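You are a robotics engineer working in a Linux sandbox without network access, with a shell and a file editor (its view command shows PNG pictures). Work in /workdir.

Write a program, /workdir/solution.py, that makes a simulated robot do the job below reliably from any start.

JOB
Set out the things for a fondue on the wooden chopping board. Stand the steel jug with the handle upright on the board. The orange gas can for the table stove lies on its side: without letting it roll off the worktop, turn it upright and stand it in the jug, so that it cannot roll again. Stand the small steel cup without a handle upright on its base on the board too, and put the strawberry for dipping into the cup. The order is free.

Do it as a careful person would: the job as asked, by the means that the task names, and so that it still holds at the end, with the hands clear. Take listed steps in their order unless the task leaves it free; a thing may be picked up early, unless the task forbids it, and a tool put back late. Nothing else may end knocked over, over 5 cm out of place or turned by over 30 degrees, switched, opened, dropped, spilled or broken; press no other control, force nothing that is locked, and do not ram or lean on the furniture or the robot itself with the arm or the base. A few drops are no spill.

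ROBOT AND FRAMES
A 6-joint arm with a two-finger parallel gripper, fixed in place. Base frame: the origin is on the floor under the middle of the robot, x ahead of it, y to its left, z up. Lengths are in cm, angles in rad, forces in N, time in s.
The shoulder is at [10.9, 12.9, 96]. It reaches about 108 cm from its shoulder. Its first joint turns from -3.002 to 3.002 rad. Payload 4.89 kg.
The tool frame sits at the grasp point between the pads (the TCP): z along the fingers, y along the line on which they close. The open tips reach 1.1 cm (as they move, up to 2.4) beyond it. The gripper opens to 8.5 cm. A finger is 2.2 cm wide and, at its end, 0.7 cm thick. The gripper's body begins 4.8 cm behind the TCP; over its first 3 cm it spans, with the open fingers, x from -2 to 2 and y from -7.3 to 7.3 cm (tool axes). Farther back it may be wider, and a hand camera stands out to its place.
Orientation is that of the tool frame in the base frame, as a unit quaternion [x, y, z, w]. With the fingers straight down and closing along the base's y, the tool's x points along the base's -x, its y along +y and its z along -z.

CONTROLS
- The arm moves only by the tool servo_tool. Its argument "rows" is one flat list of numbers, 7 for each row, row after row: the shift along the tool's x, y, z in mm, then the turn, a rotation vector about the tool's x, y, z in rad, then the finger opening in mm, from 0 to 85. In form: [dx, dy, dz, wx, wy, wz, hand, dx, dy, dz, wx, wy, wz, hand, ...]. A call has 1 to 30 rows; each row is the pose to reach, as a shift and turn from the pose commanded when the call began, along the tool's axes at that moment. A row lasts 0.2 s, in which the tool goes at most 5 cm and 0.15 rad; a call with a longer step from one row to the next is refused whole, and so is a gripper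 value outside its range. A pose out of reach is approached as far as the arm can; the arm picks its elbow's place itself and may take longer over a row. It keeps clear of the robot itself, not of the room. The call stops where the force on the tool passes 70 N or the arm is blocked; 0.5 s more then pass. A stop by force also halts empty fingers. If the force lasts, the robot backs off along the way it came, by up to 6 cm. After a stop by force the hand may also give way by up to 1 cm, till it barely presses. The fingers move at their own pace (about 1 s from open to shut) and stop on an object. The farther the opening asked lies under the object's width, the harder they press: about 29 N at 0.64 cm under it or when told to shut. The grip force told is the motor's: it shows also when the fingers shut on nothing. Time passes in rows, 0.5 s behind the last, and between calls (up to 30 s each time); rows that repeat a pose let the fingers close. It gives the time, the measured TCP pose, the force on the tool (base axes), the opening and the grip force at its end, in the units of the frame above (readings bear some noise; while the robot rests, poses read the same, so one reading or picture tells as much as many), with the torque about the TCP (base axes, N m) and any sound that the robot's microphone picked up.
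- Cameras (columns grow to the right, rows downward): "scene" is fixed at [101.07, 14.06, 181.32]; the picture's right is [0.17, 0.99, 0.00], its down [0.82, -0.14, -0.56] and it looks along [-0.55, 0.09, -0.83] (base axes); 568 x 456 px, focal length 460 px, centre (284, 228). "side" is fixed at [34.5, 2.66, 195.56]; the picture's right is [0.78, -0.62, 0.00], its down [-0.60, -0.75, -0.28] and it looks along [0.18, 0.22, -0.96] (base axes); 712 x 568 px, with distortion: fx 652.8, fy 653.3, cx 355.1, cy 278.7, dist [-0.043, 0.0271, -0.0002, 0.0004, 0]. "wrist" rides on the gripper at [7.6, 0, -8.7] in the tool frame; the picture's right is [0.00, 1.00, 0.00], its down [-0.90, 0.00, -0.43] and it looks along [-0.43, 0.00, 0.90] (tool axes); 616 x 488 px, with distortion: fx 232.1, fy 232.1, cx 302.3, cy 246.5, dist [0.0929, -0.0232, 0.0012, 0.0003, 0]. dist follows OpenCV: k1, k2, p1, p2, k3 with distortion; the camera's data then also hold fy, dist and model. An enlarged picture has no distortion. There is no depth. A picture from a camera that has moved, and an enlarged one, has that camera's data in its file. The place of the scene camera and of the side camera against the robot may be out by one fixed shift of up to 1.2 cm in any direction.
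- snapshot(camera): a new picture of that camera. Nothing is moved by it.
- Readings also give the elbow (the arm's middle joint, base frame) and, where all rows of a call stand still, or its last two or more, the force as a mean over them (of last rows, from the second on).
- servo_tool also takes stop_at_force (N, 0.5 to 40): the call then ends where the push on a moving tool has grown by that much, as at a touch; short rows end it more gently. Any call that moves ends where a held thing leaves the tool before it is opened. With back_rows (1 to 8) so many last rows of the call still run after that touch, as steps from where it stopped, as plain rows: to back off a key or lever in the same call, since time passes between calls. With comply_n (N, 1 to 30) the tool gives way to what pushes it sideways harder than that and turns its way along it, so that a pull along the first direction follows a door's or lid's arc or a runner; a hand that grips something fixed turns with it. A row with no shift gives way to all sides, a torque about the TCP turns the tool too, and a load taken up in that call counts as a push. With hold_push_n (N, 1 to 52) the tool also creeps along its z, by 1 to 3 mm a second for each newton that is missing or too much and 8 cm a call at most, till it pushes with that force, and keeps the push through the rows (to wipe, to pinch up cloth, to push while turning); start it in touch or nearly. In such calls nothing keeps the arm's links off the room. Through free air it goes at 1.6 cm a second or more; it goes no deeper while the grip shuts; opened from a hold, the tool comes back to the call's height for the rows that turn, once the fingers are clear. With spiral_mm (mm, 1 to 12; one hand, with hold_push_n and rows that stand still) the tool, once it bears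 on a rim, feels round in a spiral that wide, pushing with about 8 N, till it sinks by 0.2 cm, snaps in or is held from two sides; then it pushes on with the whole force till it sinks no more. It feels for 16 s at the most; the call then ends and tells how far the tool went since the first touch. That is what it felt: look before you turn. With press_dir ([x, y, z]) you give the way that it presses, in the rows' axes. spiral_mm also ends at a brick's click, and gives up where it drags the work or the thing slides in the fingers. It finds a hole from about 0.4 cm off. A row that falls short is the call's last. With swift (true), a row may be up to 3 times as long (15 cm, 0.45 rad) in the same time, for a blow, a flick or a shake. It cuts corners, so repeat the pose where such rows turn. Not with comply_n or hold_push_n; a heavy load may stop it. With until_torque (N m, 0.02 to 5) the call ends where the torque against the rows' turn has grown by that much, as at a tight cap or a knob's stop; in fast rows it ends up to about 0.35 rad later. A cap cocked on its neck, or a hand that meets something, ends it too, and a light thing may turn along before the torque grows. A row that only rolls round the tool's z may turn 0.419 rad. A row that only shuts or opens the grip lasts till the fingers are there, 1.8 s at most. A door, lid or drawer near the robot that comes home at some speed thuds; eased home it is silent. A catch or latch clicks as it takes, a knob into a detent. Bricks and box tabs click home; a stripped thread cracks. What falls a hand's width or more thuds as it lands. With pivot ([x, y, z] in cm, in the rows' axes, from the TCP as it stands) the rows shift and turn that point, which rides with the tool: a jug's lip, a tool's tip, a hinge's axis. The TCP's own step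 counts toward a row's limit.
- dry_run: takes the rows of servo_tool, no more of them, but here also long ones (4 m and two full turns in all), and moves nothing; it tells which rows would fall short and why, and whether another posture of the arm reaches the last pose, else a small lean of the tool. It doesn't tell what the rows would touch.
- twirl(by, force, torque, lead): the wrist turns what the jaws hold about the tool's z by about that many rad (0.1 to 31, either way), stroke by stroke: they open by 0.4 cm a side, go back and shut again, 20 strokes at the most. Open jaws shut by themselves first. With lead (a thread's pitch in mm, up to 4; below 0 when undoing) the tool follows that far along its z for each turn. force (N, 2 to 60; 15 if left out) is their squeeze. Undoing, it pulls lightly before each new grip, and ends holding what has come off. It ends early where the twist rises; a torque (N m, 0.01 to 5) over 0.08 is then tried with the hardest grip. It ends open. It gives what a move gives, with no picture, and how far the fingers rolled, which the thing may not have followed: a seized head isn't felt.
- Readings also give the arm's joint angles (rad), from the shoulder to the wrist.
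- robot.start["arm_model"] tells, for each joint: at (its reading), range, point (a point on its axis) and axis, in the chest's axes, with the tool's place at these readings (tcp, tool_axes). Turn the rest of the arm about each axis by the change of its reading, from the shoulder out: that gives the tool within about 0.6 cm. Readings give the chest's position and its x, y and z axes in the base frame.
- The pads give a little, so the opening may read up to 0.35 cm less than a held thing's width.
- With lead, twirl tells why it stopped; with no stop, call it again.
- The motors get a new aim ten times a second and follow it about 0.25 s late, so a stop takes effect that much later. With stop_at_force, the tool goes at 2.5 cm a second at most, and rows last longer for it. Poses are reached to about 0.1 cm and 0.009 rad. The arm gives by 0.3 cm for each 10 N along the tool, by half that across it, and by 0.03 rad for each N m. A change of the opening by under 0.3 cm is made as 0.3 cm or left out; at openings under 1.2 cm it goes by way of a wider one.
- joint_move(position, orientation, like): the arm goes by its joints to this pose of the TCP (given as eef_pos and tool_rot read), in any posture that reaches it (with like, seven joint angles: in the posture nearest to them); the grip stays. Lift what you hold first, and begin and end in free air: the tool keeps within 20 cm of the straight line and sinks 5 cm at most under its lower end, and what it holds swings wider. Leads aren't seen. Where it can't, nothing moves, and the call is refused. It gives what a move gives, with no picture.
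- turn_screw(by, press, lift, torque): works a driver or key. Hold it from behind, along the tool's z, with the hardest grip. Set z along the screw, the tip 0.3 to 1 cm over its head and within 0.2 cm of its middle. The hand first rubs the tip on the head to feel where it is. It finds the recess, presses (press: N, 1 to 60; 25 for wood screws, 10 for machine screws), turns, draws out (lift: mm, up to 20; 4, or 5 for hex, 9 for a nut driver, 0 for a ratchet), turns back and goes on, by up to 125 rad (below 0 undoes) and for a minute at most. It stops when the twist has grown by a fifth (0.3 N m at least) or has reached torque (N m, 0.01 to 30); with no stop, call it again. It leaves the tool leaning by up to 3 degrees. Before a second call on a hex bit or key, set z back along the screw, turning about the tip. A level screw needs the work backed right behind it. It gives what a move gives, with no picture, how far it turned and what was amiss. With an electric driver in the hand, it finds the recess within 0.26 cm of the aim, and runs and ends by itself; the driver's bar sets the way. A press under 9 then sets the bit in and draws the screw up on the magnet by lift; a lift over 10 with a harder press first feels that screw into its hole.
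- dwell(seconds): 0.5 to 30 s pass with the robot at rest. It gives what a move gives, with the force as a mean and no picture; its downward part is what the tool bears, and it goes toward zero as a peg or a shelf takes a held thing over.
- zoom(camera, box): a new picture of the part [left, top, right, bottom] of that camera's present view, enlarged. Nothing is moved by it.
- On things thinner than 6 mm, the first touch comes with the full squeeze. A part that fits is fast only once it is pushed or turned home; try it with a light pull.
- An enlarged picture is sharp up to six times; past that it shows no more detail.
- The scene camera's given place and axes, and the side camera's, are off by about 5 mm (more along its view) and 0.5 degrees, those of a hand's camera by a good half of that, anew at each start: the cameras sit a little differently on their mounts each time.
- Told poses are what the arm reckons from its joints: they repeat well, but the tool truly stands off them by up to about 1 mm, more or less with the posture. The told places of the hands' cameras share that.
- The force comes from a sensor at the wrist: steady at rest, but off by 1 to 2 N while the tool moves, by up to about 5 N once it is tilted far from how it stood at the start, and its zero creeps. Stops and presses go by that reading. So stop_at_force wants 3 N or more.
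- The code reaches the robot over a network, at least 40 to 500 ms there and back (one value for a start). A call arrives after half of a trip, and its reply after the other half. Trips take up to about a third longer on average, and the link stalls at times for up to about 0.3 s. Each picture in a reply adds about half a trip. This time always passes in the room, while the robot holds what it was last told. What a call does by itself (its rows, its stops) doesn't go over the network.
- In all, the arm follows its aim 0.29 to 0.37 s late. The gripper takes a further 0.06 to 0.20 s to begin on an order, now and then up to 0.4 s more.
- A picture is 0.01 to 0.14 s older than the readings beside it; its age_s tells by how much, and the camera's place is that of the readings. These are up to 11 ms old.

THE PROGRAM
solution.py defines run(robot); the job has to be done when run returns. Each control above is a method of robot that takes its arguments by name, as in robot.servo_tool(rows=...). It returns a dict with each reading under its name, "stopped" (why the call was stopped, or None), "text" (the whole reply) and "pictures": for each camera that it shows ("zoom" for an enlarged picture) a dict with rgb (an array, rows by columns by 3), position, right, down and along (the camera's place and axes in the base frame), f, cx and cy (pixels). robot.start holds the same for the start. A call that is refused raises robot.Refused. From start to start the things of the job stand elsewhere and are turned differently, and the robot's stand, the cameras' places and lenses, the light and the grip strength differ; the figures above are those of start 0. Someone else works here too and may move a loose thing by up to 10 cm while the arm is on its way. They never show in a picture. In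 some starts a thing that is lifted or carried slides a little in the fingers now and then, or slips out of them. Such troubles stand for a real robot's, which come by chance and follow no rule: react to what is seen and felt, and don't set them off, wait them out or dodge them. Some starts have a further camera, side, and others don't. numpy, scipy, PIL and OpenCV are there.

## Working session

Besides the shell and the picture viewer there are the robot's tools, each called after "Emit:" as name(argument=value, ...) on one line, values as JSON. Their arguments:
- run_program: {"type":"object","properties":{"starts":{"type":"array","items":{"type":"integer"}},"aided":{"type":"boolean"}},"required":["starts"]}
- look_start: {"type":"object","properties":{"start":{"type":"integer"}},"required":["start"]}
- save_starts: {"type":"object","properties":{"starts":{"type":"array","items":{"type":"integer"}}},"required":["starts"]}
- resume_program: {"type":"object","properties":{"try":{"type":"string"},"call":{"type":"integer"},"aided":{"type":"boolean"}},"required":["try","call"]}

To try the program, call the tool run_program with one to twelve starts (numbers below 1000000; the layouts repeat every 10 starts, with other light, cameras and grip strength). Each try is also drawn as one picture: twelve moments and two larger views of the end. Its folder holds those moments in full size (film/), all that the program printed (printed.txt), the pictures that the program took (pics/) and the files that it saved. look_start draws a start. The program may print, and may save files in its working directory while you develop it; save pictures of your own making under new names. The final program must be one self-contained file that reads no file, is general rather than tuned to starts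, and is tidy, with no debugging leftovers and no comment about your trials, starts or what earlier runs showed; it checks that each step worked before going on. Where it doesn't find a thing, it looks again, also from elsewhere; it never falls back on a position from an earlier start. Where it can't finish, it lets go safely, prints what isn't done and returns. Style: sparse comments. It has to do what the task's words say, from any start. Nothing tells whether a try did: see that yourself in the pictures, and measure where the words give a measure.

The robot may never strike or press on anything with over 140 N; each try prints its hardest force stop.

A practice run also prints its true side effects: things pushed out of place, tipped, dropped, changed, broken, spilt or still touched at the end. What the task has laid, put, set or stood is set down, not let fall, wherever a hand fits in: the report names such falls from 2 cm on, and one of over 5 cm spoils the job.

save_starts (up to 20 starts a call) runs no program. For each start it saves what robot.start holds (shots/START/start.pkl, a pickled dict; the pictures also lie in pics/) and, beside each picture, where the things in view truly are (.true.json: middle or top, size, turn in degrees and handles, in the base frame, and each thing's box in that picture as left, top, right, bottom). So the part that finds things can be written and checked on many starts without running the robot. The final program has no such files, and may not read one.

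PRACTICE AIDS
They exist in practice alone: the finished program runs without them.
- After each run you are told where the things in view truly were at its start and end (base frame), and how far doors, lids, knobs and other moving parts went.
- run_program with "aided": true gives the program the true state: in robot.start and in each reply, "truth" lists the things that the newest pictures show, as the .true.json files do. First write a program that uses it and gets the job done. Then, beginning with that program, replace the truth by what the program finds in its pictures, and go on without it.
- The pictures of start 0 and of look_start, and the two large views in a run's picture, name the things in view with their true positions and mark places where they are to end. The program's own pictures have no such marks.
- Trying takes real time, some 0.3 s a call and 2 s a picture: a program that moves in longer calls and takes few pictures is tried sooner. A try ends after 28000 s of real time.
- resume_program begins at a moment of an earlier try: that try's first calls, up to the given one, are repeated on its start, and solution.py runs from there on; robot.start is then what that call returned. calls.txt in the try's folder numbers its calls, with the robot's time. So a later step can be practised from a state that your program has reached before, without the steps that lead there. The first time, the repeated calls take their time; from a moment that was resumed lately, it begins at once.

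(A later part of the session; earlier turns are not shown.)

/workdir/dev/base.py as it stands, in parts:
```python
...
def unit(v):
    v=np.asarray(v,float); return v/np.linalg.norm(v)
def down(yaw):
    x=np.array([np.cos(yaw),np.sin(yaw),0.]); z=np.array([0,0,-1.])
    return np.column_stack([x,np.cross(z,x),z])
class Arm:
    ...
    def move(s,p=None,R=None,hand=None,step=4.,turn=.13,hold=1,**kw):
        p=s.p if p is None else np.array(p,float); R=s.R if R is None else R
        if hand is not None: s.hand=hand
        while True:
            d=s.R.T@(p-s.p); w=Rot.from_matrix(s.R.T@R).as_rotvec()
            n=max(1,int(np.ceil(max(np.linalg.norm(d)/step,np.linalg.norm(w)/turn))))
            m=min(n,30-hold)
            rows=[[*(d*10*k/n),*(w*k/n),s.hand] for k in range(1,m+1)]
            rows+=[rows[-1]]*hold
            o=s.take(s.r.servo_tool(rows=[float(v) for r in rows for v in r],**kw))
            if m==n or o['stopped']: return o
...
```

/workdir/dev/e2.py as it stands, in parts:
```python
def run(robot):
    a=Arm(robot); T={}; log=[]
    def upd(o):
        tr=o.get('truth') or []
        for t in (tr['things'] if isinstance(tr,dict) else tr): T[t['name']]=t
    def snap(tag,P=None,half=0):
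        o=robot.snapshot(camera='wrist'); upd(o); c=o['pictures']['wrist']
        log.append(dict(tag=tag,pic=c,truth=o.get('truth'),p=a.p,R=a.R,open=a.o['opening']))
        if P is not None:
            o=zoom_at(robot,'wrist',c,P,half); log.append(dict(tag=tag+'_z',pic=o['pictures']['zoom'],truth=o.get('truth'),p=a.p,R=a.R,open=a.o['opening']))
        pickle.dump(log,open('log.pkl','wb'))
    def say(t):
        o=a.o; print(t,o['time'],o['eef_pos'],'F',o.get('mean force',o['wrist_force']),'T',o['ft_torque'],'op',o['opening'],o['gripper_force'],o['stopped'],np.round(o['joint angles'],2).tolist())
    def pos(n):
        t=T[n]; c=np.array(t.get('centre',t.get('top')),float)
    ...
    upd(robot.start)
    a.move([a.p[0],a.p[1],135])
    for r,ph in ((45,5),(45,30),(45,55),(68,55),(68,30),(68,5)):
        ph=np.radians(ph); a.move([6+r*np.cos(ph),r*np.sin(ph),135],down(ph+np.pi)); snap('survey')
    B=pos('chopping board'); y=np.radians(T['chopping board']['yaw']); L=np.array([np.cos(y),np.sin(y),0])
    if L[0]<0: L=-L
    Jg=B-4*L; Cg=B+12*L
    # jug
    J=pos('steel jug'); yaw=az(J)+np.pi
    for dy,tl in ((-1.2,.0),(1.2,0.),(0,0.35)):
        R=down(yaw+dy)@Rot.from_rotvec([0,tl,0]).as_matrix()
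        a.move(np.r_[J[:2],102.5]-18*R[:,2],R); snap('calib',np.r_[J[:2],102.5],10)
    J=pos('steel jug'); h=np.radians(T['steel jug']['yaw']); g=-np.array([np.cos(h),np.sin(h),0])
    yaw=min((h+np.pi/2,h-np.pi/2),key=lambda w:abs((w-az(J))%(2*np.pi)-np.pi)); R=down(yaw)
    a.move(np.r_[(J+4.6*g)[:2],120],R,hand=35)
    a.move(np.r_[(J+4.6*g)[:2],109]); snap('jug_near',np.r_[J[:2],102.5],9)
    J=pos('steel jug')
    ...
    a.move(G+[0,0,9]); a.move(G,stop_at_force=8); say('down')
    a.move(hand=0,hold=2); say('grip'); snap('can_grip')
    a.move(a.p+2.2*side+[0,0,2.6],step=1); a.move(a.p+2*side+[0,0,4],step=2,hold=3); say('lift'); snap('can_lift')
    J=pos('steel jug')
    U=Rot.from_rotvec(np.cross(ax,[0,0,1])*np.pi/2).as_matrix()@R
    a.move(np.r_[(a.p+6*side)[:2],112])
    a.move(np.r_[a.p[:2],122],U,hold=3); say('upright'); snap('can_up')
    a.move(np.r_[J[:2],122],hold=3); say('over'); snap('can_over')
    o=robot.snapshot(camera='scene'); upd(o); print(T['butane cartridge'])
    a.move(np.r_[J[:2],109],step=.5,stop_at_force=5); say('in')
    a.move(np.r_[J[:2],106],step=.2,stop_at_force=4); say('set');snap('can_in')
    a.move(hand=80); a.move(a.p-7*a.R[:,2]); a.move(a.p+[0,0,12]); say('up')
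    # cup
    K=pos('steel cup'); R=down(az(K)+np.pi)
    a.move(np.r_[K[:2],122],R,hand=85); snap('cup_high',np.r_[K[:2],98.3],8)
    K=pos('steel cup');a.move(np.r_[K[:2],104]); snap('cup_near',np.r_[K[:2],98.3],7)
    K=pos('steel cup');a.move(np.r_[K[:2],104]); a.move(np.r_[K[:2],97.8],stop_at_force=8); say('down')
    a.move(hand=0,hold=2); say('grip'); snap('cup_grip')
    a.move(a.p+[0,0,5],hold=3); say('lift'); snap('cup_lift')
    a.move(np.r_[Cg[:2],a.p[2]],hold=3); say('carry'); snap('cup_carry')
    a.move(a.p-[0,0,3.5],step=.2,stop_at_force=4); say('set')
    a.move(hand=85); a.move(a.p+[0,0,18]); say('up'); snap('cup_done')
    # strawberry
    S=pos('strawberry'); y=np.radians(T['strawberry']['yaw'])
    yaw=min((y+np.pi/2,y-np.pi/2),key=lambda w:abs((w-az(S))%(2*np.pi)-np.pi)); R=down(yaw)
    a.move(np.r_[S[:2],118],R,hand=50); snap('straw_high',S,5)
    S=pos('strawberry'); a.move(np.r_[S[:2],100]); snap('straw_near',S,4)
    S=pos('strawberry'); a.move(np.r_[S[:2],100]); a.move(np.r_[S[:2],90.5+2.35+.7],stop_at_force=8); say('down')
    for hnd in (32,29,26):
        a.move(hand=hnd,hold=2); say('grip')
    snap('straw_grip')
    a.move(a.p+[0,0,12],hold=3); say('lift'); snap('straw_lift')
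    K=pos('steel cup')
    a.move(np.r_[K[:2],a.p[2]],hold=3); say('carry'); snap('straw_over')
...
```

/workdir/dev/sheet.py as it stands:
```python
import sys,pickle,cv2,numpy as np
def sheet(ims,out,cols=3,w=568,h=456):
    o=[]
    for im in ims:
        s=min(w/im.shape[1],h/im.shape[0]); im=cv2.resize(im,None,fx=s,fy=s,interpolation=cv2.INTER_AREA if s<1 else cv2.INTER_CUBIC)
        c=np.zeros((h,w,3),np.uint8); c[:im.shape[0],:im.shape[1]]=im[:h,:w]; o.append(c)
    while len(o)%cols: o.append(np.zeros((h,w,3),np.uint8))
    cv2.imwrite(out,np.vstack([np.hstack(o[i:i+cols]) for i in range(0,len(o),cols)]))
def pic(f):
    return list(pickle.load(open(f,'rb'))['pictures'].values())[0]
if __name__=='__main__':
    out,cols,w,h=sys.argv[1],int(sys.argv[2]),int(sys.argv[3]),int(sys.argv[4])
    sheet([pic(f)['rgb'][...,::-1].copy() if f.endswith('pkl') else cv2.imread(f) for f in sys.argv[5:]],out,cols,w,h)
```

Emit:
run_program(starts=[4,23,35], aided=true)

```text
start 4: the program ran to its end; ended at 128 s after 105 calls; force stops 0; side effects: strawberry broken; picture: runs/006_start4/film.png
truly, at the start (base frame, cm): steel jug middle [71.6, 21.6, 96.5], turned 141.0 degrees; chopping board top [33.0, 36.4, 92.9], turned -33.0 degrees; butane cartridge middle [52.9, 54.6, 93.7], turned 45.0 degrees; jug top [73.2, 20.3, 90.9], turned 141.0 degrees; steel cup middle [66.4, 8.6, 94.4], turned 126.0 degrees; strawberry middle [50.1, -2.8, 91.5], turned -125.0 degrees; chopping board middle [33.0, 36.4, 91.7], turned -33.0 degrees; sesame oil bottle middle [69.3, 49.5, 102.0], turned -106.0 degrees
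truly, at the end (base frame, cm): steel jug middle [71.6, 21.6, 96.5], turned 141.0 degrees; chopping board top [33.0, 36.4, 92.9], turned -33.0 degrees; butane cartridge middle [52.9, 54.6, 93.7], turned 45.0 degrees; jug top [73.2, 20.3, 90.9], turned 141.0 degrees; steel cup middle [66.4, 8.6, 94.4], turned 126.0 degrees; strawberry middle [50.1, -2.8, 91.5], turned -125.0 degrees; top island spatula drawer middle [60.1, 21.9, 69.4], slid to 0.0 (shut 0.0, open 61.0); chopping board middle [33.0, 36.4, 91.7], turned -33.0 degrees
truly, parts that move: top island spatula drawer slides from 0 (shut) to 610 (open) mm: 0 at the start, 0 to 0 on the way, 0 at the end
28.2 2.85/0.5/0.2 2.88/0.0/0.3 2.88/0.5/0.2 2.88/0.2/0.2 2.88/0.1/0.2 [2.8, 3.4, 2.8] [50.1, -2.8, 91.5] -124.0 35
27.9 2.85/1.5/0.3 2.85/0.6/0.3 2.85/0.5/0.2 2.88/0.3/0.2 2.85/1.7/0.3 [2.8, 3.4, 2.8] [50.1, -2.8, 91.5] -124.0 35
27.6 2.85/0.7/0.1 2.85/0.3/0.2 2.82/1.5/0.3 2.85/1.5/0.2 2.85/0.6/0.2 [2.8, 3.4, 2.8] [50.1, -2.8, 91.5] -124.0 35
27.3 2.82/1.7/0.3 2.72/0.0/0.3S 2.72/0.0/0.2 2.72/0.1/0.2 2.72/0.0/0.2 [2.8, 3.4, 2.8] [50.1, -2.8, 91.5] -124.0 35
27.0 2.72/0.0/0.1 2.72/0.0/0.1 2.72/0.0/0.1 2.72/0.0/0.1 2.72/0.0/0.1 [2.8, 3.4, 2.8] [50.1, -2.8, 91.5] -124.0 35
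26.5 2.62/0.0/0.1 2.69/0.6/0.1 2.69/0.5/0.1 2.69/0.2/0.1 2.69/0.0/0.1 [2.8, 3.4, 2.8] [50.1, -2.8, 91.5] -124.0 35
26 2.62/1.2/0.2 2.62/0.9/0.1 2.62/0.4/0.2 2.62/0.3/0.1 2.62/0.1/0.1 [2.8, 3.4, 2.8] [50.1, -2.8, 91.5] -124.0 35
25 2.72/1.2/0.3S 2.56/0.0/0.1 2.56/0.0/0.1 2.56/0.0/0.1 2.56/0.1/0.1 [2.8, 3.4, 2.8] [50.1, -2.8, 91.5] -125.0 35
24 2.43/0.1/0.1 2.43/0.0/0.2 2.43/0.1/0.2 2.43/0.0/0.1 2.43/0.1/0.1 [2.8, 3.4, 2.8] [50.1, -2.8, 91.5] -125.0 35

start 23: the program ran to its end; ended at 155 s after 105 calls; force stops 0; side effects: strawberry broken; picture: runs/006_start23/film.png
truly, at the start (base frame, cm): steel jug middle [73.8, 30.3, 96.5], turned -144.0 degrees; chopping board top [31.1, 35.9, 92.9], turned -43.0 degrees; butane cartridge middle [51.3, 46.1, 93.7], turned 45.0 degrees; jug top [75.5, 31.6, 90.9], turned -144.0 degrees; steel cup middle [83.3, 20.3, 94.4], turned 148.0 degrees; strawberry middle [57.7, 5.8, 91.5], turned 125.0 degrees
truly, at the end (base frame, cm): steel jug middle [73.8, 30.3, 96.5], turned -144.0 degrees; chopping board top [31.1, 35.9, 92.9], turned -43.0 degrees; butane cartridge middle [51.3, 46.1, 93.7], turned 45.0 degrees; jug top [75.5, 31.6, 90.9], turned -144.0 degrees; steel cup middle [83.3, 20.3, 94.4], turned 148.0 degrees; strawberry middle [57.6, 5.7, 91.5], turned 125.0 degrees; top island spatula drawer middle [60.1, 29.0, 69.4], slid to 0.0 (shut 0.0, open 61.0); chopping board middle [31.1, 35.9, 91.7], turned -43.0 degrees
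truly, parts that move: top island spatula drawer slides from 0 (shut) to 610 (open) mm: 0 at the start, 0 to 0 on the way, 0 at the end
28.2 2.84/0.5/0.2 2.88/0.0/0.2 2.88/0.0/0.2 2.88/0.2/0.2 2.88/0.3/0.2 [2.8, 3.4, 2.8] [57.7, 5.8, 91.5] 125.0 35
27.9 2.84/1.6/0.3 2.84/0.4/0.2 2.84/0.5/0.2 2.88/0.1/0.2 2.84/0.9/0.3 [2.8, 3.4, 2.8] [57.7, 5.8, 91.5] 125.0 35
27.6 2.84/1.0/0.1 2.84/0.5/0.1 2.80/1.2/0.1 2.84/0.7/0.1 2.84/0.4/0.0 [2.8, 3.4, 2.8] [57.7, 5.8, 91.5] 125.0 35
27.3 2.80/1.8/0.1 2.72/0.1/0.3S 2.72/0.4/0.1 2.72/0.3/0.1 2.72/0.5/0.1 [2.8, 3.4, 2.8] [57.7, 5.8, 91.5] 125.0 35
27.0 2.72/0.0/0.1 2.72/0.1/0.1 2.72/0.0/0.1 2.72/0.0/0.1 2.72/0.1/0.1 [2.8, 3.4, 2.8] [57.7, 5.7, 91.5] 125.0 35
26.5 2.67/0.3/0.2 2.72/0.7/0.2 2.72/0.5/0.2 2.72/0.3/0.2 2.67/1.5/0.1 [2.8, 3.4, 2.8] [57.7, 5.7, 91.5] 125.0 35
26 2.67/1.0/0.2 2.67/2.1/0.3 2.67/0.8/0.2 2.67/2.0/0.3 2.60/0.1/0.3S [2.8, 3.4, 2.8] [57.6, 5.7, 91.5] 125.0 35
25 2.60/0.2/0.3S 2.56/0.3/0.1 2.52/1.4/0.3 2.56/1.4/0.2 2.56/0.5/0.2 [2.8, 3.4, 2.8] [57.6, 5.8, 91.5] 125.0 35
24 2.88/1.3/0.3S 2.48/0.5/0.2 2.44/2.1/0.1 2.48/1.2/0.1 2.48/0.5/0.1 [2.8, 3.4, 2.8] [57.6, 5.7, 91.5] 125.0 35

start 35: the program ran to its end; ended at 152 s after 105 calls; force stops 0; side effects: strawberry broken; picture: runs/006_start35/film.png
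truly, at the start (base frame, cm): steel jug middle [71.7, 30.7, 96.5], turned 45.0 degrees; chopping board top [32.4, 37.3, 92.9], turned 130.0 degrees; butane cartridge middle [49.5, 55.5, 93.7], turned 45.0 degrees; jug top [70.2, 29.2, 90.9], turned 45.0 degrees; steel cup middle [71.8, -0.8, 94.4], turned -58.0 degrees; strawberry middle [60.8, -2.9, 91.5], turned -92.0 degrees
truly, at the end (base frame, cm): steel jug middle [71.7, 30.7, 96.5], turned 45.0 degrees; chopping board top [32.4, 37.3, 92.9], turned 130.0 degrees; butane cartridge middle [49.5, 55.5, 93.7], turned 45.0 degrees; jug top [70.2, 29.2, 90.9], turned 45.0 degrees; steel cup middle [71.8, -0.8, 94.4], turned -58.0 degrees; strawberry middle [60.8, -3.0, 91.5], turned -92.0 degrees; sea salt canister middle [88.6, 30.6, 96.5], turned -106.0 degrees; top island spatula drawer middle [63.7, 25.4, 69.4], slid to 0.0 (shut 0.0, open 61.0)
truly, parts that move: top island spatula drawer slides from 0 (shut) to 610 (open) mm: 0 at the start, 0 to 0 on the way, 0 at the end
28.2 2.83/0.2/0.2 2.88/0.1/0.1 2.88/0.2/0.1 2.88/0.1/0.1 2.88/0.6/0.1 [2.8, 3.4, 2.8] [60.8, -3.0, 91.5] -92.0 35
27.9 2.83/1.4/0.2 2.83/0.8/0.2 2.83/0.1/0.2 2.88/0.8/0.2 2.83/1.2/0.2 [2.8, 3.4, 2.8] [60.8, -3.0, 91.5] -92.0 35
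27.6 2.83/1.0/0.1 2.83/0.5/0.2 2.81/2.1/0.3 2.83/1.0/0.2 2.83/0.5/0.2 [2.8, 3.4, 2.8] [60.8, -3.0, 91.5] -92.0 35
27.3 2.69/0.1/0.3S 2.71/0.0/0.2 2.71/0.0/0.3 2.71/0.1/0.3 2.71/0.2/0.3 [2.8, 3.4, 2.8] [60.8, -3.0, 91.5] -92.0 35
27.0 2.71/0.2/0.3 2.71/0.0/0.3 2.71/0.0/0.3 2.71/0.0/0.3 2.71/0.1/0.4 [2.8, 3.4, 2.8] [60.8, -2.9, 91.5] -92.0 35
26.5 2.69/1.1/0.3 2.69/0.8/0.4 2.69/1.1/0.4 2.69/0.3/0.4 2.71/0.2/0.5 [2.8, 3.4, 2.8] [60.8, -3.0, 91.5] -92.0 35
26 2.64/1.4/0.4 2.69/1.4/0.4 2.69/0.0/0.5 2.64/2.3/0.6 2.69/0.8/0.5 [2.8, 3.4, 2.8] [60.8, -2.9, 91.5] -92.0 35
25 2.59/5.2/0.8 2.59/4.7/0.8 2.45/0.1/0.7S 2.47/0.1/0.3 2.47/0.0/0.2 [2.8, 3.4, 2.8] [60.8, -2.9, 91.5] -92.0 35
24 2.40/1.0/0.2 2.40/0.2/0.3 2.40/0.1/0.3 2.45/0.6/0.3 2.45/0.4/0.2 [2.8, 3.4, 2.8] [60.8, -3.0, 91.5] -92.0 35
```

```bash
cd /workdir; python3 - <<'EOF'
s=open('dev/e2.py').read()
s=s.replace("""        o=a.o; print(t,o['time'],""","""        o=a.o; print(t,o['time'],file=LOG,end=' '); print(""").replace(""".tolist())
    def pos""",""".tolist(),file=LOG); LOG.flush()
    def pos""").replace("def run(robot):\n","def run(robot):\n    LOG=open('log.txt','w')\n")
s=s.replace("""        pickle.dump(log,open('log.pkl','wb'))""","""        pickle.dump(log,open('log.pkl','wb'))
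        for n,t in T.items():
            v=(tuple(t.get('centre',())),t['yaw'],t.get('tilt'))
            if v[0] and (n not in last or np.abs(np.array(v[0])-last[n][0]).max()>.15): print('   ',tag,n,v,'rel',np.round(np.array(v[0])-a.p,1),file=LOG); last[n]=v""").replace("log=[]","log=[]; last={}")
s=s.replace("o=robot.snapshot(camera='scene'); upd(o); print(T['butane cartridge'])","J=pos('steel jug')")
i=s.index("    a.move(np.r_[S[:2],118],R,hand=50)")
s=s[:i]+"""    R=down(yaw+.3)
    a.move(np.r_[S[:2],118],R,hand=50); snap('straw_high',S,5)
    S=pos('strawberry'); a.move(np.r_[S[:2],100]); snap('straw_near',S,4)
    S=pos('strawberry'); a.move(np.r_[S[:2],100]); a.move(np.r_[S[:2],90.5+2.35+.8],stop_at_force=8); say('down')
    for w in np.arange(29.3,26,-.15):
        a.move(hand=w+3.5,hold=0); a.move(hand=w,hold=1); f=[a.o['gripper_force']]
        for k in range(3): f.append(robot.dwell(seconds=.5)['gripper_force'])
        print('%.2f'%w,a.o['opening'],f,file=LOG)
        if np.mean(f)>.3: break
    snap('straw_grip',S,4)
    a.move(a.p+[0,0,4],hold=3,step=1); say('lift'); snap('straw_lift')
    K=pos('steel cup'); d=unit((K-a.p)*[1,1,0])
    a.move(np.r_[(K-12*d)[:2],a.p[2]],hold=3,step=2); say('carry'); snap('straw_carry')
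    a.move(np.r_[a.p[:2],106],step=2); a.move(np.r_[K[:2],106],step=2); snap('straw_over',np.r_[K[:2],100],7); K=pos('steel cup')
    a.move(np.r_[K[:2],106]); a.move(np.r_[K[:2],101],step=1,stop_at_force=4); a.move(np.r_[K[:2],98.5],step=.1,stop_at_force=3); say('set')
    a.move(a.p+[0,0,.6]); snap('straw_in')
    a.move(hand=w+3.2); say('open'); a.move(a.p+[0,0,18]); say('up'); snap('done',np.r_[K[:2],97],7)
"""
open('dev/e2.py','w').write(s)
EOF
cat dev/base.py dev/e2.py > solution.py
```

```text
(no output)
```

Emit:
run_program(starts=[20,21,22,23,24,25,26,27,28,29], aided=true)

```text
start 20: the program ran to its end; ended at 214 s after 144 calls; force stops 0; side effects: strawberry is still touched; cup is still touched; picture: runs/007_start20/film.png
truly, at the start (base frame, cm): steel jug middle [71.0, 30.0, 96.5], turned 45.0 degrees; chopping board top [37.1, 32.8, 92.9], turned -37.0 degrees; butane cartridge middle [48.9, 54.9, 93.7], turned 45.0 degrees; jug top [69.6, 28.6, 90.9], turned 45.0 degrees; steel cup middle [76.4, 8.5, 94.4], turned 56.0 degrees; strawberry middle [65.9, 3.6, 91.5], turned -56.0 degrees; chopping board middle [37.1, 32.8, 91.7], turned -37.0 degrees; sesame oil bottle middle [65.3, 49.8, 102.0], turned -106.0 degrees; steel mixing bowl middle [52.6, 68.2, 94.3], turned -45.0 degrees
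truly, at the end (base frame, cm): steel jug middle [34.9, 36.1, 99.0], turned 45.0 degrees; chopping board top [37.1, 32.8, 92.9], turned -37.0 degrees; butane cartridge middle [33.6, 34.5, 102.6], turned 45.0 degrees; jug top [33.5, 34.6, 93.4], turned 45.0 degrees; steel cup middle [46.7, 25.7, 115.6], turned 56.0 degrees; strawberry middle [46.8, 25.7, 116.2], turned -56.0 degrees; chopping board middle [37.1, 32.8, 91.7], turned -37.0 degrees; sesame oil bottle middle [65.3, 49.8, 102.0], turned -106.0 degrees; soy sauce bottle middle [75.9, 47.7, 100.5], turned -100.0 degrees

start 21: the program crashed; ended at 26 s after 26 calls; force stops 0; side effects: none; picture: runs/007_start21/film.png
truly, at the start (base frame, cm): steel jug middle [83.1, 21.6, 96.5], turned 45.0 degrees; chopping board top [39.7, 31.2, 92.9], turned -38.0 degrees; butane cartridge middle [61.0, 46.5, 93.7], turned 45.0 degrees; jug top [81.7, 20.2, 90.9], turned 45.0 degrees; steel cup middle [67.2, 10.4, 94.4], turned 33.0 degrees; strawberry middle [83.8, 2.6, 91.5], turned -90.0 degrees; chopping board middle [39.7, 31.2, 91.7], turned -38.0 degrees
truly, at the end (base frame, cm): steel jug middle [83.1, 21.6, 96.5], turned 45.0 degrees; chopping board top [39.7, 31.2, 92.9], turned -38.0 degrees; butane cartridge middle [61.0, 46.5, 93.7], turned 45.0 degrees; jug top [81.7, 20.2, 90.9], turned 45.0 degrees; steel cup middle [67.2, 10.4, 94.4], turned 33.0 degrees; strawberry middle [83.8, 2.6, 91.5], turned -90.0 degrees; sea salt canister middle [100.1, 21.6, 96.5], turned -106.0 degrees; sesame oil bottle middle [77.4, 41.4, 102.0], turned -106.0 degrees; soy sauce bottle middle [88.0, 39.2, 100.5], turned -100.0 degrees; top island spatula drawer middle [63.7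, 18.4, 69.4], slid to 0.0 (shut 0.0, open 61.0); chopping board middle [39.7, 31.2, 91.7], turned -38.0 degrees
truly, parts that move: top island spatula drawer slides from 0 (shut) to 610 (open) mm: 0 at the start, 0 to 0 on the way, 0 at the end
Traceback (most recent call last):
  File "solution.py", line 79, in run
    a.move(np.r_[(J+4.6*g)[:2],109]); snap('jug_near',np.r_[J[:2],102.5],9)
                                      ~~~~^^^^^^^^^^^^^^^^^^^^^^^^^^^^^^^^^
  File "solution.py", line 54, in snap
    v=(tuple(t.get('centre',())),t['yaw'],t.get('tilt'))
                                 ~^^^^^^^
KeyError: 'yaw'

start 22: the program ran to its end; ended at 200 s after 134 calls; force stops 0; side effects: strawberry is still touched; cup is still touched; picture: runs/007_start22/film.png
truly, at the start (base frame, cm): steel jug middle [58.6, 46.9, 96.5], turned 80.0 degrees; chopping board top [28.2, 38.4, 92.9], turned -50.0 degrees; butane cartridge middle [49.5, 65.0, 93.7], turned 45.0 degrees; jug top [58.3, 44.8, 90.9], turned 80.0 degrees; steel cup middle [73.7, 16.3, 94.4], turned 73.0 degrees; strawberry middle [55.1, 25.1, 91.5], turned -73.0 degrees; chopping board middle [28.2, 38.4, 91.7], turned -50.0 degrees
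truly, at the end (base frame, cm): steel jug middle [25.8, 42.8, 99.0], turned 80.0 degrees; chopping board top [28.2, 38.4, 92.9], turned -50.0 degrees; butane cartridge middle [25.5, 40.5, 102.6], turned 44.0 degrees; jug top [25.5, 40.8, 93.4], turned 80.0 degrees; steel cup middle [35.8, 29.4, 115.6], turned 79.0 degrees; strawberry middle [35.7, 29.3, 116.0], turned -73.0 degrees; chopping board middle [28.2, 38.4, 91.7], turned -50.0 degrees

start 23: the program crashed; ended at 29 s after 26 calls; force stops 0; side effects: none; picture: runs/007_start23/film.png
truly, at the start (base frame, cm): steel jug middle [73.8, 30.3, 96.5], turned -144.0 degrees; chopping board top [31.1, 35.9, 92.9], turned -43.0 degrees; butane cartridge middle [51.3, 46.1, 93.7], turned 45.0 degrees; jug top [75.5, 31.6, 90.9], turned -144.0 degrees; steel cup middle [83.3, 20.3, 94.4], turned 148.0 degrees; strawberry middle [57.7, 5.8, 91.5], turned 125.0 degrees
truly, at the end (base frame, cm): steel jug middle [73.8, 30.3, 96.5], turned -144.0 degrees; chopping board top [31.1, 35.9, 92.9], turned -43.0 degrees; butane cartridge middle [51.3, 46.1, 93.7], turned 45.0 degrees; jug top [75.5, 31.6, 90.9], turned -144.0 degrees; steel cup middle [83.3, 20.3, 94.4], turned 148.0 degrees; strawberry middle [57.7, 5.8, 91.5], turned 125.0 degrees; sea salt canister middle [94.1, 34.6, 96.5], turned -106.0 degrees; soy sauce bottle middle [82.1, 52.3, 100.5], turned -100.0 degrees; sesame oil bottle middle [71.5, 54.4, 102.0], turned -106.0 degrees; sealed kimchi box middle [109.6, 60.1, 95.2], turned 30.0 degrees; top island spatula drawer middle [60.1, 29.0, 69.4], slid to 0.0 (shut 0.0, open 61.0)
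truly, parts that move: top island spatula drawer slides from 0 (shut) to 610 (open) mm: 0 at the start, 0 to 0 on the way, 0 at the end
Traceback (most recent call last):
  File "solution.py", line 79, in run
    a.move(np.r_[(J+4.6*g)[:2],109]); snap('jug_near',np.r_[J[:2],102.5],9)
                                      ~~~~^^^^^^^^^^^^^^^^^^^^^^^^^^^^^^^^^
  File "solution.py", line 54, in snap
    v=(tuple(t.get('centre',())),t['yaw'],t.get('tilt'))
                                 ~^^^^^^^
KeyError: 'yaw'

start 24: the program ran to its end; ended at 210 s after 134 calls; force stops 0; side effects: strawberry is still touched; cup is still touched; picture: runs/007_start24/film.png
truly, at the start (base frame, cm): steel jug middle [71.6, 21.6, 96.5], turned 141.0 degrees; chopping board top [33.0, 36.4, 92.9], turned -33.0 degrees; butane cartridge middle [52.9, 54.6, 93.7], turned 45.0 degrees; jug top [73.2, 20.3, 90.9], turned 141.0 degrees; steel cup middle [66.4, 8.6, 94.4], turned 126.0 degrees; strawberry middle [50.1, -2.8, 91.5], turned -125.0 degrees; chopping board middle [33.0, 36.4, 91.7], turned -33.0 degrees
truly, at the end (base frame, cm): steel jug middle [28.7, 39.5, 99.0], turned 140.0 degrees; chopping board top [33.0, 36.4, 92.9], turned -33.0 degrees; butane cartridge middle [30.3, 38.2, 102.6], turned 45.0 degrees; jug top [30.3, 38.1, 93.4], turned 140.0 degrees; steel cup middle [43.0, 29.9, 115.5], turned 125.0 degrees; strawberry middle [43.0, 29.9, 116.2], turned -125.0 degrees; chopping board middle [33.0, 36.4, 91.7], turned -33.0 degrees; sesame oil bottle middle [69.4, 49.4, 102.0], turned -106.0 degrees

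start 25: the program crashed; ended at 31 s after 26 calls; force stops 0; side effects: none; picture: runs/007_start25/film.png
truly, at the start (base frame, cm): steel jug middle [71.7, 30.7, 96.5], turned 45.0 degrees; chopping board top [32.4, 37.3, 92.9], turned 130.0 degrees; butane cartridge middle [49.5, 55.5, 93.7], turned 45.0 degrees; jug top [70.2, 29.2, 90.9], turned 45.0 degrees; steel cup middle [71.8, -0.8, 94.4], turned -58.0 degrees; strawberry middle [60.8, -2.9, 91.5], turned -92.0 degrees; chopping board middle [32.4, 37.3, 91.7], turned 130.0 degrees
truly, at the end (base frame, cm): steel jug middle [71.7, 30.7, 96.5], turned 45.0 degrees; chopping board top [32.4, 37.3, 92.9], turned 130.0 degrees; butane cartridge middle [49.5, 55.5, 93.7], turned 45.0 degrees; jug top [70.2, 29.2, 90.9], turned 45.0 degrees; steel cup middle [71.8, -0.8, 94.4], turned -58.0 degrees; strawberry middle [60.8, -2.9, 91.5], turned -92.0 degrees; sea salt canister middle [88.6, 30.6, 96.5], turned -106.0 degrees; sesame oil bottle middle [66.0, 50.4, 102.0], turned -106.0 degrees; soy sauce bottle middle [76.6, 48.3, 100.5], turned -100.0 degrees; top island spatula drawer middle [63.7, 25.4, 69.4], slid to 0.0 (shut 0.0, open 61.0); chopping board middle [32.4, 37.3, 91.7], turned 130.0 degrees
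truly, parts that move: top island spatula drawer slides from 0 (shut) to 610 (open) mm: 0 at the start, 0 to 0 on the way, 0 at the end
Traceback (most recent call last):
  File "solution.py", line 79, in run
    a.move(np.r_[(J+4.6*g)[:2],109]); snap('jug_near',np.r_[J[:2],102.5],9)
                                      ~~~~^^^^^^^^^^^^^^^^^^^^^^^^^^^^^^^^^
  File "solution.py", line 54, in snap
    v=(tuple(t.get('centre',())),t['yaw'],t.get('tilt'))
                                 ~^^^^^^^
KeyError: 'yaw'

start 26: the program did not end by itself; ended at 5653 s after 5316 calls; force stops 0; side effects: stove gas is still touched; picture: runs/007_start26/film.png
truly, at the start (base frame, cm): steel jug middle [89.5, 29.4, 96.5], turned 45.0 degrees; chopping board top [44.9, 37.1, 92.9], turned -18.0 degrees; butane cartridge middle [67.4, 54.3, 93.7], turned 45.0 degrees; jug top [88.0, 27.9, 90.9], turned 45.0 degrees; steel cup middle [88.7, 8.3, 94.4], turned 59.0 degrees; strawberry middle [67.7, 7.1, 91.5], turned -89.0 degrees
truly, at the end (base frame, cm): steel jug middle [90.7, 20.5, 96.5], turned 42.0 degrees; chopping board top [44.9, 37.1, 92.9], turned -18.0 degrees; butane cartridge middle [68.6, 38.8, 116.9], turned 44.0 degrees; jug top [89.2, 19.1, 90.9], turned 42.0 degrees; steel cup middle [88.7, 8.3, 94.4], turned 59.0 degrees; strawberry middle [67.7, 7.1, 91.5], turned -89.0 degrees; sesame oil bottle middle [83.8, 49.1, 102.0], turned -106.0 degrees; soy sauce bottle middle [94.4, 47.0, 100.5], turned -100.0 degrees; chopping board middle [44.9, 37.1, 91.7], turned -18.0 degrees; steel mixing bowl middle [71.1, 67.5, 94.3], turned -45.0 degrees

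start 27: the program crashed; ended at 40 s after 30 calls; force stops 0; side effects: jug is still touched; picture: runs/007_start27/film.png
truly, at the start (base frame, cm): steel jug middle [83.4, 10.8, 96.5], turned -144.0 degrees; chopping board top [40.9, 36.5, 92.9], turned 136.0 degrees; butane cartridge middle [50.1, 56.1, 93.7], turned 45.0 degrees; jug top [85.1, 12.0, 90.9], turned -144.0 degrees; steel cup middle [67.0, 11.6, 94.4], turned -37.0 degrees; strawberry middle [50.7, 9.6, 91.5], turned 131.0 degrees
truly, at the end (base frame, cm): steel jug middle [81.4, 14.8, 96.5], turned -152.0 degrees; chopping board top [40.9, 36.5, 92.9], turned 136.0 degrees; butane cartridge middle [50.1, 56.1, 93.7], turned 45.0 degrees; jug top [83.2, 15.8, 90.9], turned -152.0 degrees; steel cup middle [67.0, 11.6, 94.4], turned -37.0 degrees; strawberry middle [50.7, 9.6, 91.5], turned 131.0 degrees; sea salt canister middle [89.2, 31.2, 96.5], turned -106.0 degrees; soy sauce bottle middle [77.1, 48.9, 100.5], turned -100.0 degrees; sesame oil bottle middle [66.5, 51.0, 102.0], turned -106.0 degrees; top island spatula drawer middle [63.6, 25.5, 69.4], slid to 0.0 (shut 0.0, open 61.0)
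truly, parts that move: top island spatula drawer slides from 0 (shut) to 610 (open) mm: 0 at the start, 0 to 0 on the way, 0 at the end
Traceback (most recent call last):
  File "solution.py", line 83, in run
    a.move(hand=0,hold=2); say('grip'); snap('jug_grip')
                                        ~~~~^^^^^^^^^^^^
  File "solution.py", line 54, in snap
    v=(tuple(t.get('centre',())),t['yaw'],t.get('tilt'))
                                 ~^^^^^^^
KeyError: 'yaw'

start 28: the program crashed; ended at 33 s after 26 calls; force stops 0; side effects: none; picture: runs/007_start28/film.png
truly, at the start (base frame, cm): steel jug middle [63.8, 29.8, 96.5], turned 45.0 degrees; chopping board top [30.1, 33.0, 92.9], turned -37.0 degrees; butane cartridge middle [41.6, 54.7, 93.7], turned 45.0 degrees; jug top [62.3, 28.4, 90.9], turned 45.0 degrees; steel cup middle [67.2, 13.6, 94.4], turned -10.0 degrees; strawberry middle [53.1, -5.4, 91.5], turned 46.0 degrees; chopping board middle [30.1, 33.0, 91.7], turned -37.0 degrees; sesame oil bottle middle [58.1, 49.6, 102.0], turned -106.0 degrees; steel mixing bowl middle [45.3, 68.0, 94.3], turned -45.0 degrees
truly, at the end (base frame, cm): steel jug middle [60.8, 20.8, 96.5], turned 42.0 degrees; chopping board top [30.1, 33.0, 92.9], turned -37.0 degrees; butane cartridge middle [41.6, 54.7, 93.7], turned 45.0 degrees; jug top [59.3, 19.4, 90.9], turned 42.0 degrees; steel cup middle [67.2, 13.6, 94.4], turned -10.0 degrees; strawberry middle [53.1, -5.4, 91.5], turned 46.0 degrees; sea salt canister middle [80.7, 29.8, 96.5], turned -106.0 degrees; sesame oil bottle middle [58.1, 49.6, 102.0], turned -106.0 degrees; soy sauce bottle middle [68.7, 47.4, 100.5], turned -100.0 degrees; chopping board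 middle [30.1, 33.0, 91.7], turned -37.0 degrees; top island spatula drawer middle [56.6, 25.4, 69.4], slid to 0.0 (shut 0.0, open 61.0)
truly, parts that move: top island spatula drawer slides from 0 (shut) to 610 (open) mm: 0 at the start, 0 to 0 on the way, 0 at the end
Traceback (most recent call last):
  File "solution.py", line 79, in run
    a.move(np.r_[(J+4.6*g)[:2],109]); snap('jug_near',np.r_[J[:2],102.5],9)
                                      ~~~~^^^^^^^^^^^^^^^^^^^^^^^^^^^^^^^^^
  File "solution.py", line 54, in snap
    v=(tuple(t.get('centre',())),t['yaw'],t.get('tilt'))
                                 ~^^^^^^^
KeyError: 'yaw'

start 29: the program did not end by itself; ended at 5700 s after 5437 calls; force stops 0; side effects: stove gas is still touched; picture: runs/007_start29/film.png
truly, at the start (base frame, cm): steel jug middle [88.5, 16.0, 96.5], turned -26.0 degrees; chopping board top [40.8, 34.7, 92.9], turned -22.0 degrees; butane cartridge middle [61.5, 60.5, 93.7], turned 45.0 degrees; jug top [86.7, 16.9, 90.9], turned -26.0 degrees; steel cup middle [67.7, 4.9, 94.4], turned -47.0 degrees; strawberry middle [78.9, -7.2, 91.5], turned -70.0 degrees
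truly, at the end (base frame, cm): steel jug middle [82.5, 13.2, 96.5], turned -29.0 degrees; chopping board top [40.8, 34.7, 92.9], turned -22.0 degrees; butane cartridge middle [64.6, 38.9, 117.3], turned 46.0 degrees; jug top [80.7, 14.2, 90.9], turned -29.0 degrees; steel cup middle [67.7, 4.9, 94.4], turned -47.0 degrees; strawberry middle [78.9, -7.2, 91.5], turned -70.0 degrees; sesame oil bottle middle [78.0, 55.4, 102.0], turned -106.0 degrees; soy sauce bottle middle [88.6, 53.3, 100.5], turned -100.0 degrees; chopping board middle [40.8, 34.7, 91.7], turned -22.0 degrees; sea salt canister middle [100.6, 35.6, 96.5], turned -106.0 degrees; steel mixing bowl middle [65.2, 73.8, 94.3], turned -45.0 degrees
```

```bash
cd /workdir; f(){ sed -e 's/stopped in row \([0-9]*\): the force on the tool changed.*got/TOUCH/' -e 's/T \[[^]]*\]//' -e 's/\[[-0-9., ]*\]$//' | cut -c1-150; }; tail -n 22 runs/007_start24/log.txt | f; for s in 26 27 28 29; do echo == $s; grep -v -e board -e strawb -e bottle -e canister -e bowl -e drawer -e 'survey' runs/007_start$s/log.txt | head -7 | f; done; sed -n 18,32p runs/007_start26/calls.txt | tr '\n' ';'
```

```text
    cup_carry steel cup ((43.0, 29.9, 99.3), 125.0, 0) rel 
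set 131.2 [43.16, 29.92, 100.34] F [0.2, -0.2, 1.1]  op 6.8 24.0 TOUCH 
up 135.1 [43.12, 29.95, 118.36] F [-0.5, -0.7, 0.1]  op 8.52 0.0 None 
    cup_done steel cup ((43.0, 29.9, 96.9), 125.0, 0) rel 
down 147.6 [50.13, -2.78, 93.7] F [-0.2, -0.7, 0.8]  op 5.04 0.0 None 
29.30 2.92 
29.15 2.92 
29.00 2.92 
28.85 2.92 
28.70 2.88 
lift 185.4 [50.13, -2.78, 97.71] F [-0.31, -0.15, -0.01]  op 2.88 0.9 None 
    straw_lift strawberry ((50.1, -2.8, 95.5), -124.0, 35) rel 
carry 189.7 [45.5, 18.21, 97.68] F [-0.1, -0.52, 0.47]  op 2.88 0.9 None 
    straw_carry strawberry ((45.5, 18.2, 95.5), -124.0, 35) rel 
    straw_over strawberry ((43.0, 29.8, 103.8), -124.0, 35) rel 
set 204.1 [43.05, 29.95, 99.77] F [-0.1, -0.4, -0.3]  op 2.84 0.2 TOUCH 
    straw_in steel cup ((43.1, 29.9, 97.5), 125.0, 0) rel 
    straw_in strawberry ((43.0, 29.9, 98.2), -124.0, 35) rel 
open 207.3 [43.09, 29.94, 100.33] F [-0.1, -0.38, -0.49]  op 3.16 0.2 None 
up 209.4 [43.0, 29.92, 118.38] F [0.1, -0.2, -1.0]  op 3.16 0.1 None 
    done steel cup ((43.0, 29.9, 115.5), 125.0, 0) rel 
    done strawberry ((43.0, 29.9, 116.2), -125.0, 35) rel 
== 26
down 29.3 [84.76, 24.7, 104.8] F [0.2, 1.0, 1.5]  op 3.57 0.0 TOUCH 
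grip 31.3 [84.73, 24.68, 104.85] F [-0.98, 0.14, 3.09]  op 0.0 22.2 None 
    jug_grip steel jug ((90.9, 21.9, 96.8), 45.0, 9) rel 
lift 33.1 [84.74, 24.71, 112.75] F [-0.2, 0.2, -0.1]  op 0.0 22.5 None 
    jug_lift steel jug ((90.7, 20.5, 96.5), 42.0, 0) rel 
carry 37.6 [37.82, 35.04, 112.81] F [-0.27, 0.23, -0.17]  op 0.0 22.3 None 
set 42.9 [37.9, 35.07, 104.31] F [0.4, 0.1, -0.1]  op 0.0 22.7 None 
== 27
down 37.3 [88.8, 14.72, 104.75] F [-0.3, -0.6, 1.3]  op 3.45 0.0 TOUCH 
grip 39.6 [88.84, 14.74, 104.82] F [-0.26, 0.32, 2.91]  op 0.0 23.5 None 
    jug_grip steel jug ((81.4, 14.8, 96.5), -152.0, 0) rel 
== 28
    jug_near steel jug ((61.3, 22.3, 96.5), 42.0, 0) rel 
== 29
down 29.4 [82.6, 18.91, 104.81] F [-0.1, 0.0, 2.3]  op 3.47 0.0 TOUCH 
grip 31.7 [82.56, 18.92, 104.9] F [-0.34, 0.95, 3.26]  op 0.0 24.4 None 
    jug_grip steel jug ((82.5, 13.2, 96.5), -29.0, 0) rel 
lift 33.2 [82.52, 18.91, 112.37] F [-0.5, 0.4, -0.1]  op 0.0 28.2 stopped in row 3: the held thing left the tool; the commanded pose is now the measur
carry 37.7 [32.94, 38.15, 112.32] F [-0.17, 0.51, 0.44]  op 0.0 28.5 None 
set 43.1 [32.92, 38.16, 103.8] F [0.0, -0.1, 1.0]  op 0.0 28.1 None 
up 46.7 [32.93, 38.14, 118.8] F [-0.5, -0.2, 0.0]  op 3.47 0.1 None 
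18 18.2 s snapshot;19 18.4 s zoom;20 19.6 s servo_tool;21 19.8 s snapshot;22 20.0 s zoom;23 22.1 s servo_tool;24 24.5 s servo_tool;25 24.7 s snapshot;26 24.9 s zoom;27 26.3 s servo_tool;28 29.3 s servo_tool;29 31.3 s servo_tool;30 31.5 s snapshot;31 33.1 s servo_tool;32 33.3 s snapshot;
```

```bash
cd /workdir; python3 - <<'EOF'
import sys; sys.path.insert(0,'dev')
from sheet import *
L=pickle.load(open('runs/007_start24/log.pkl','rb'))
want=['jug_grip','jug_carry','can_near','can_grip','can_up','can_over','can_in','cup_near','cup_carry','straw_carry','straw_over','straw_in']
sheet([e['pic']['rgb'][...,::-1].copy() for w in want for e in L if e['tag']==w],'v/a.png',4,440,350)
EOF
```

```text
(no output)
```

View /workdir/v/a.png

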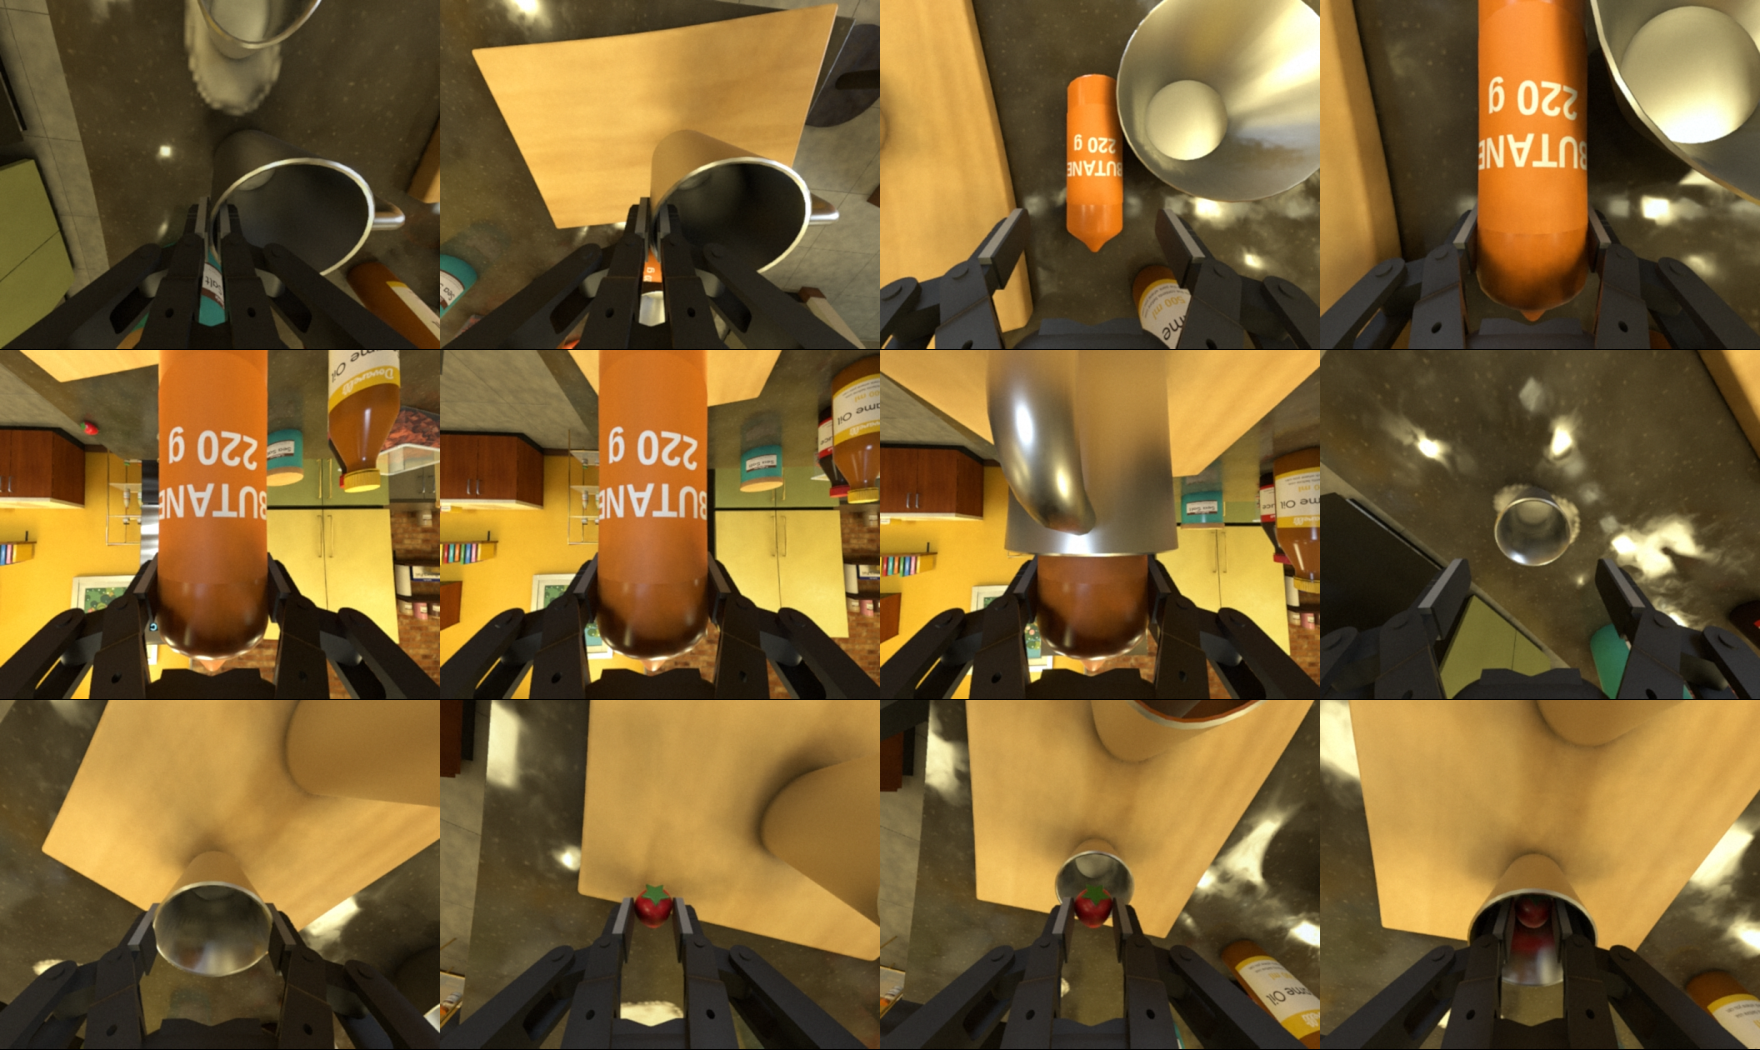

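```bash
cd /workdir; sed -i 's/        while True:/        for _ in range(3):/; s/            if m==n or o\[.stopped.\]: return o/            if m==n or o["stopped"]: break\n        return o/' dev/base.py; cat > dev/e4.py <<'EOF'
def run(robot):
    a=Arm(robot); tr=robot.start['truth']; T={t['name']:t for t in (tr['things'] if isinstance(tr,dict) else tr)}
    K=np.array(T['steel cup']['centre']); R=down(np.pi)
    a.move(np.r_[K[:2],118],R,hand=30); a.move(np.r_[K[:2],103])
    for w in (31.7,28.5):
        a.move(np.r_[K[:2],100.65-1.2],hand=w,step=1,hold=3); f0=a.o['mean force'][2]; out=[]
        for d in np.arange(1.6,3.7,.2):
            a.move(np.r_[K[:2],100.65-d],hold=4); f=a.o['mean force'][2]-f0
            out.append('%.2f:%.2f/%.2f/%.1f'%(100.65-a.p[2],f,a.o['opening'],a.o['gripper_force']))
            if f>2.5: break
        print(w,' '.join(out))
        a.move(hand=15); a.move(np.r_[K[:2],103]); a.move(hand=40)
EOF
cat dev/base.py dev/e4.py > solution.py; grep -h -E '^[23][0-9]\.[0-9][0-9] ' runs/007_start2[024]/log.txt | tr '\n' ';'; grep -h -E 'straw_(lift|carry|over|in) straw' runs/007_start2[024]/log.txt;  ls -l --time-style=full-iso runs/007*/printed.txt | cut -c30-
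```

```text
29.30 2.92 [0.1, 0.0, 0.0, 0.1];29.15 2.92 [0.0, 0.0, 0.0, 0.0];29.00 2.92 [0.1, 0.0, 0.1, 0.0];28.85 2.92 [0.1, 0.2, 0.0, 0.1];28.70 2.92 [0.2, 0.0, 0.0, 0.0];28.55 2.92 [0.2, 0.1, 0.0, 0.0];28.40 2.84 [0.3, 0.7, 0.5, 0.9];29.30 2.92 [0.0, 0.0, 0.2, 0.1];29.15 2.92 [0.0, 0.0, 0.0, 0.2];29.00 2.92 [0.0, 0.0, 0.0, 0.1];28.85 2.92 [0.0, 0.0, 0.1, 0.1];28.70 2.88 [0.2, 0.7, 0.8, 0.9];29.30 2.92 [0.1, 0.0, 0.1, 0.0];29.15 2.92 [0.1, 0.1, 0.1, 0.0];29.00 2.92 [0.1, 0.1, 0.0, 0.0];28.85 2.92 [0.0, 0.2, 0.1, 0.2];28.70 2.88 [0.9, 0.8, 0.2, 0.4];    straw_lift strawberry ((66.0, 3.5, 95.5), -55.0, 35) rel [ 0.1 -0.1 -2.1]
    straw_carry strawberry ((54.7, 16.5, 95.5), -55.0, 35) rel [ 0.1 -0.1 -2.2]
    straw_over strawberry ((46.9, 25.6, 103.8), -55.0, 35) rel [ 0.1 -0.1 -2.2]
    straw_in strawberry ((46.9, 25.7, 98.1), -55.0, 35) rel [ 0.1  0.  -2.2]
    straw_lift strawberry ((55.0, 25.1, 95.6), -73.0, 35) rel [-0.1  0.  -2.1]
    straw_carry strawberry ((47.6, 26.7, 95.5), -73.0, 35) rel [-0.1 -0.  -2.1]
    straw_over strawberry ((35.7, 29.3, 103.9), -73.0, 35) rel [-0.1  0.  -2.1]
    straw_in strawberry ((35.8, 29.3, 98.0), -73.0, 35) rel [-0.1  0.  -2.1]
    straw_lift strawberry ((50.1, -2.8, 95.5), -124.0, 35) rel [-0.  -0.  -2.2]
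    straw_carry strawberry ((45.5, 18.2, 95.5), -124.0, 35) rel [ 0.  -0.  -2.2]
    straw_over strawberry ((43.0, 29.8, 103.8), -124.0, 35) rel [ 0.  -0.1 -2.2]
    straw_in strawberry ((43.0, 29.9, 98.2), -124.0, 35) rel [-0.1 -0.  -2.2]
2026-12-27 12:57:18.148445595 +0000 runs/007_start20/printed.txt
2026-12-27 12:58:25.105153200 +0000 runs/007_start21/printed.txt
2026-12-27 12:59:30.540602965 +0000 runs/007_start22/printed.txt
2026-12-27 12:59:34.285150093 +0000 runs/007_start23/printed.txt
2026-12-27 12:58:30.963965761 +0000 runs/007_start24/printed.txt
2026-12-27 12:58:32.749152856 +0000 runs/007_start25/printed.txt
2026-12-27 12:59:33.645746919 +0000 runs/007_start26/printed.txt
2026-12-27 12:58:57.683934733 +0000 runs/007_start27/printed.txt
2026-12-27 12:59:50.997149342 +0000 runs/007_start28/printed.txt
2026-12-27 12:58:26.435645341 +0000 runs/007_start29/printed.txt
```

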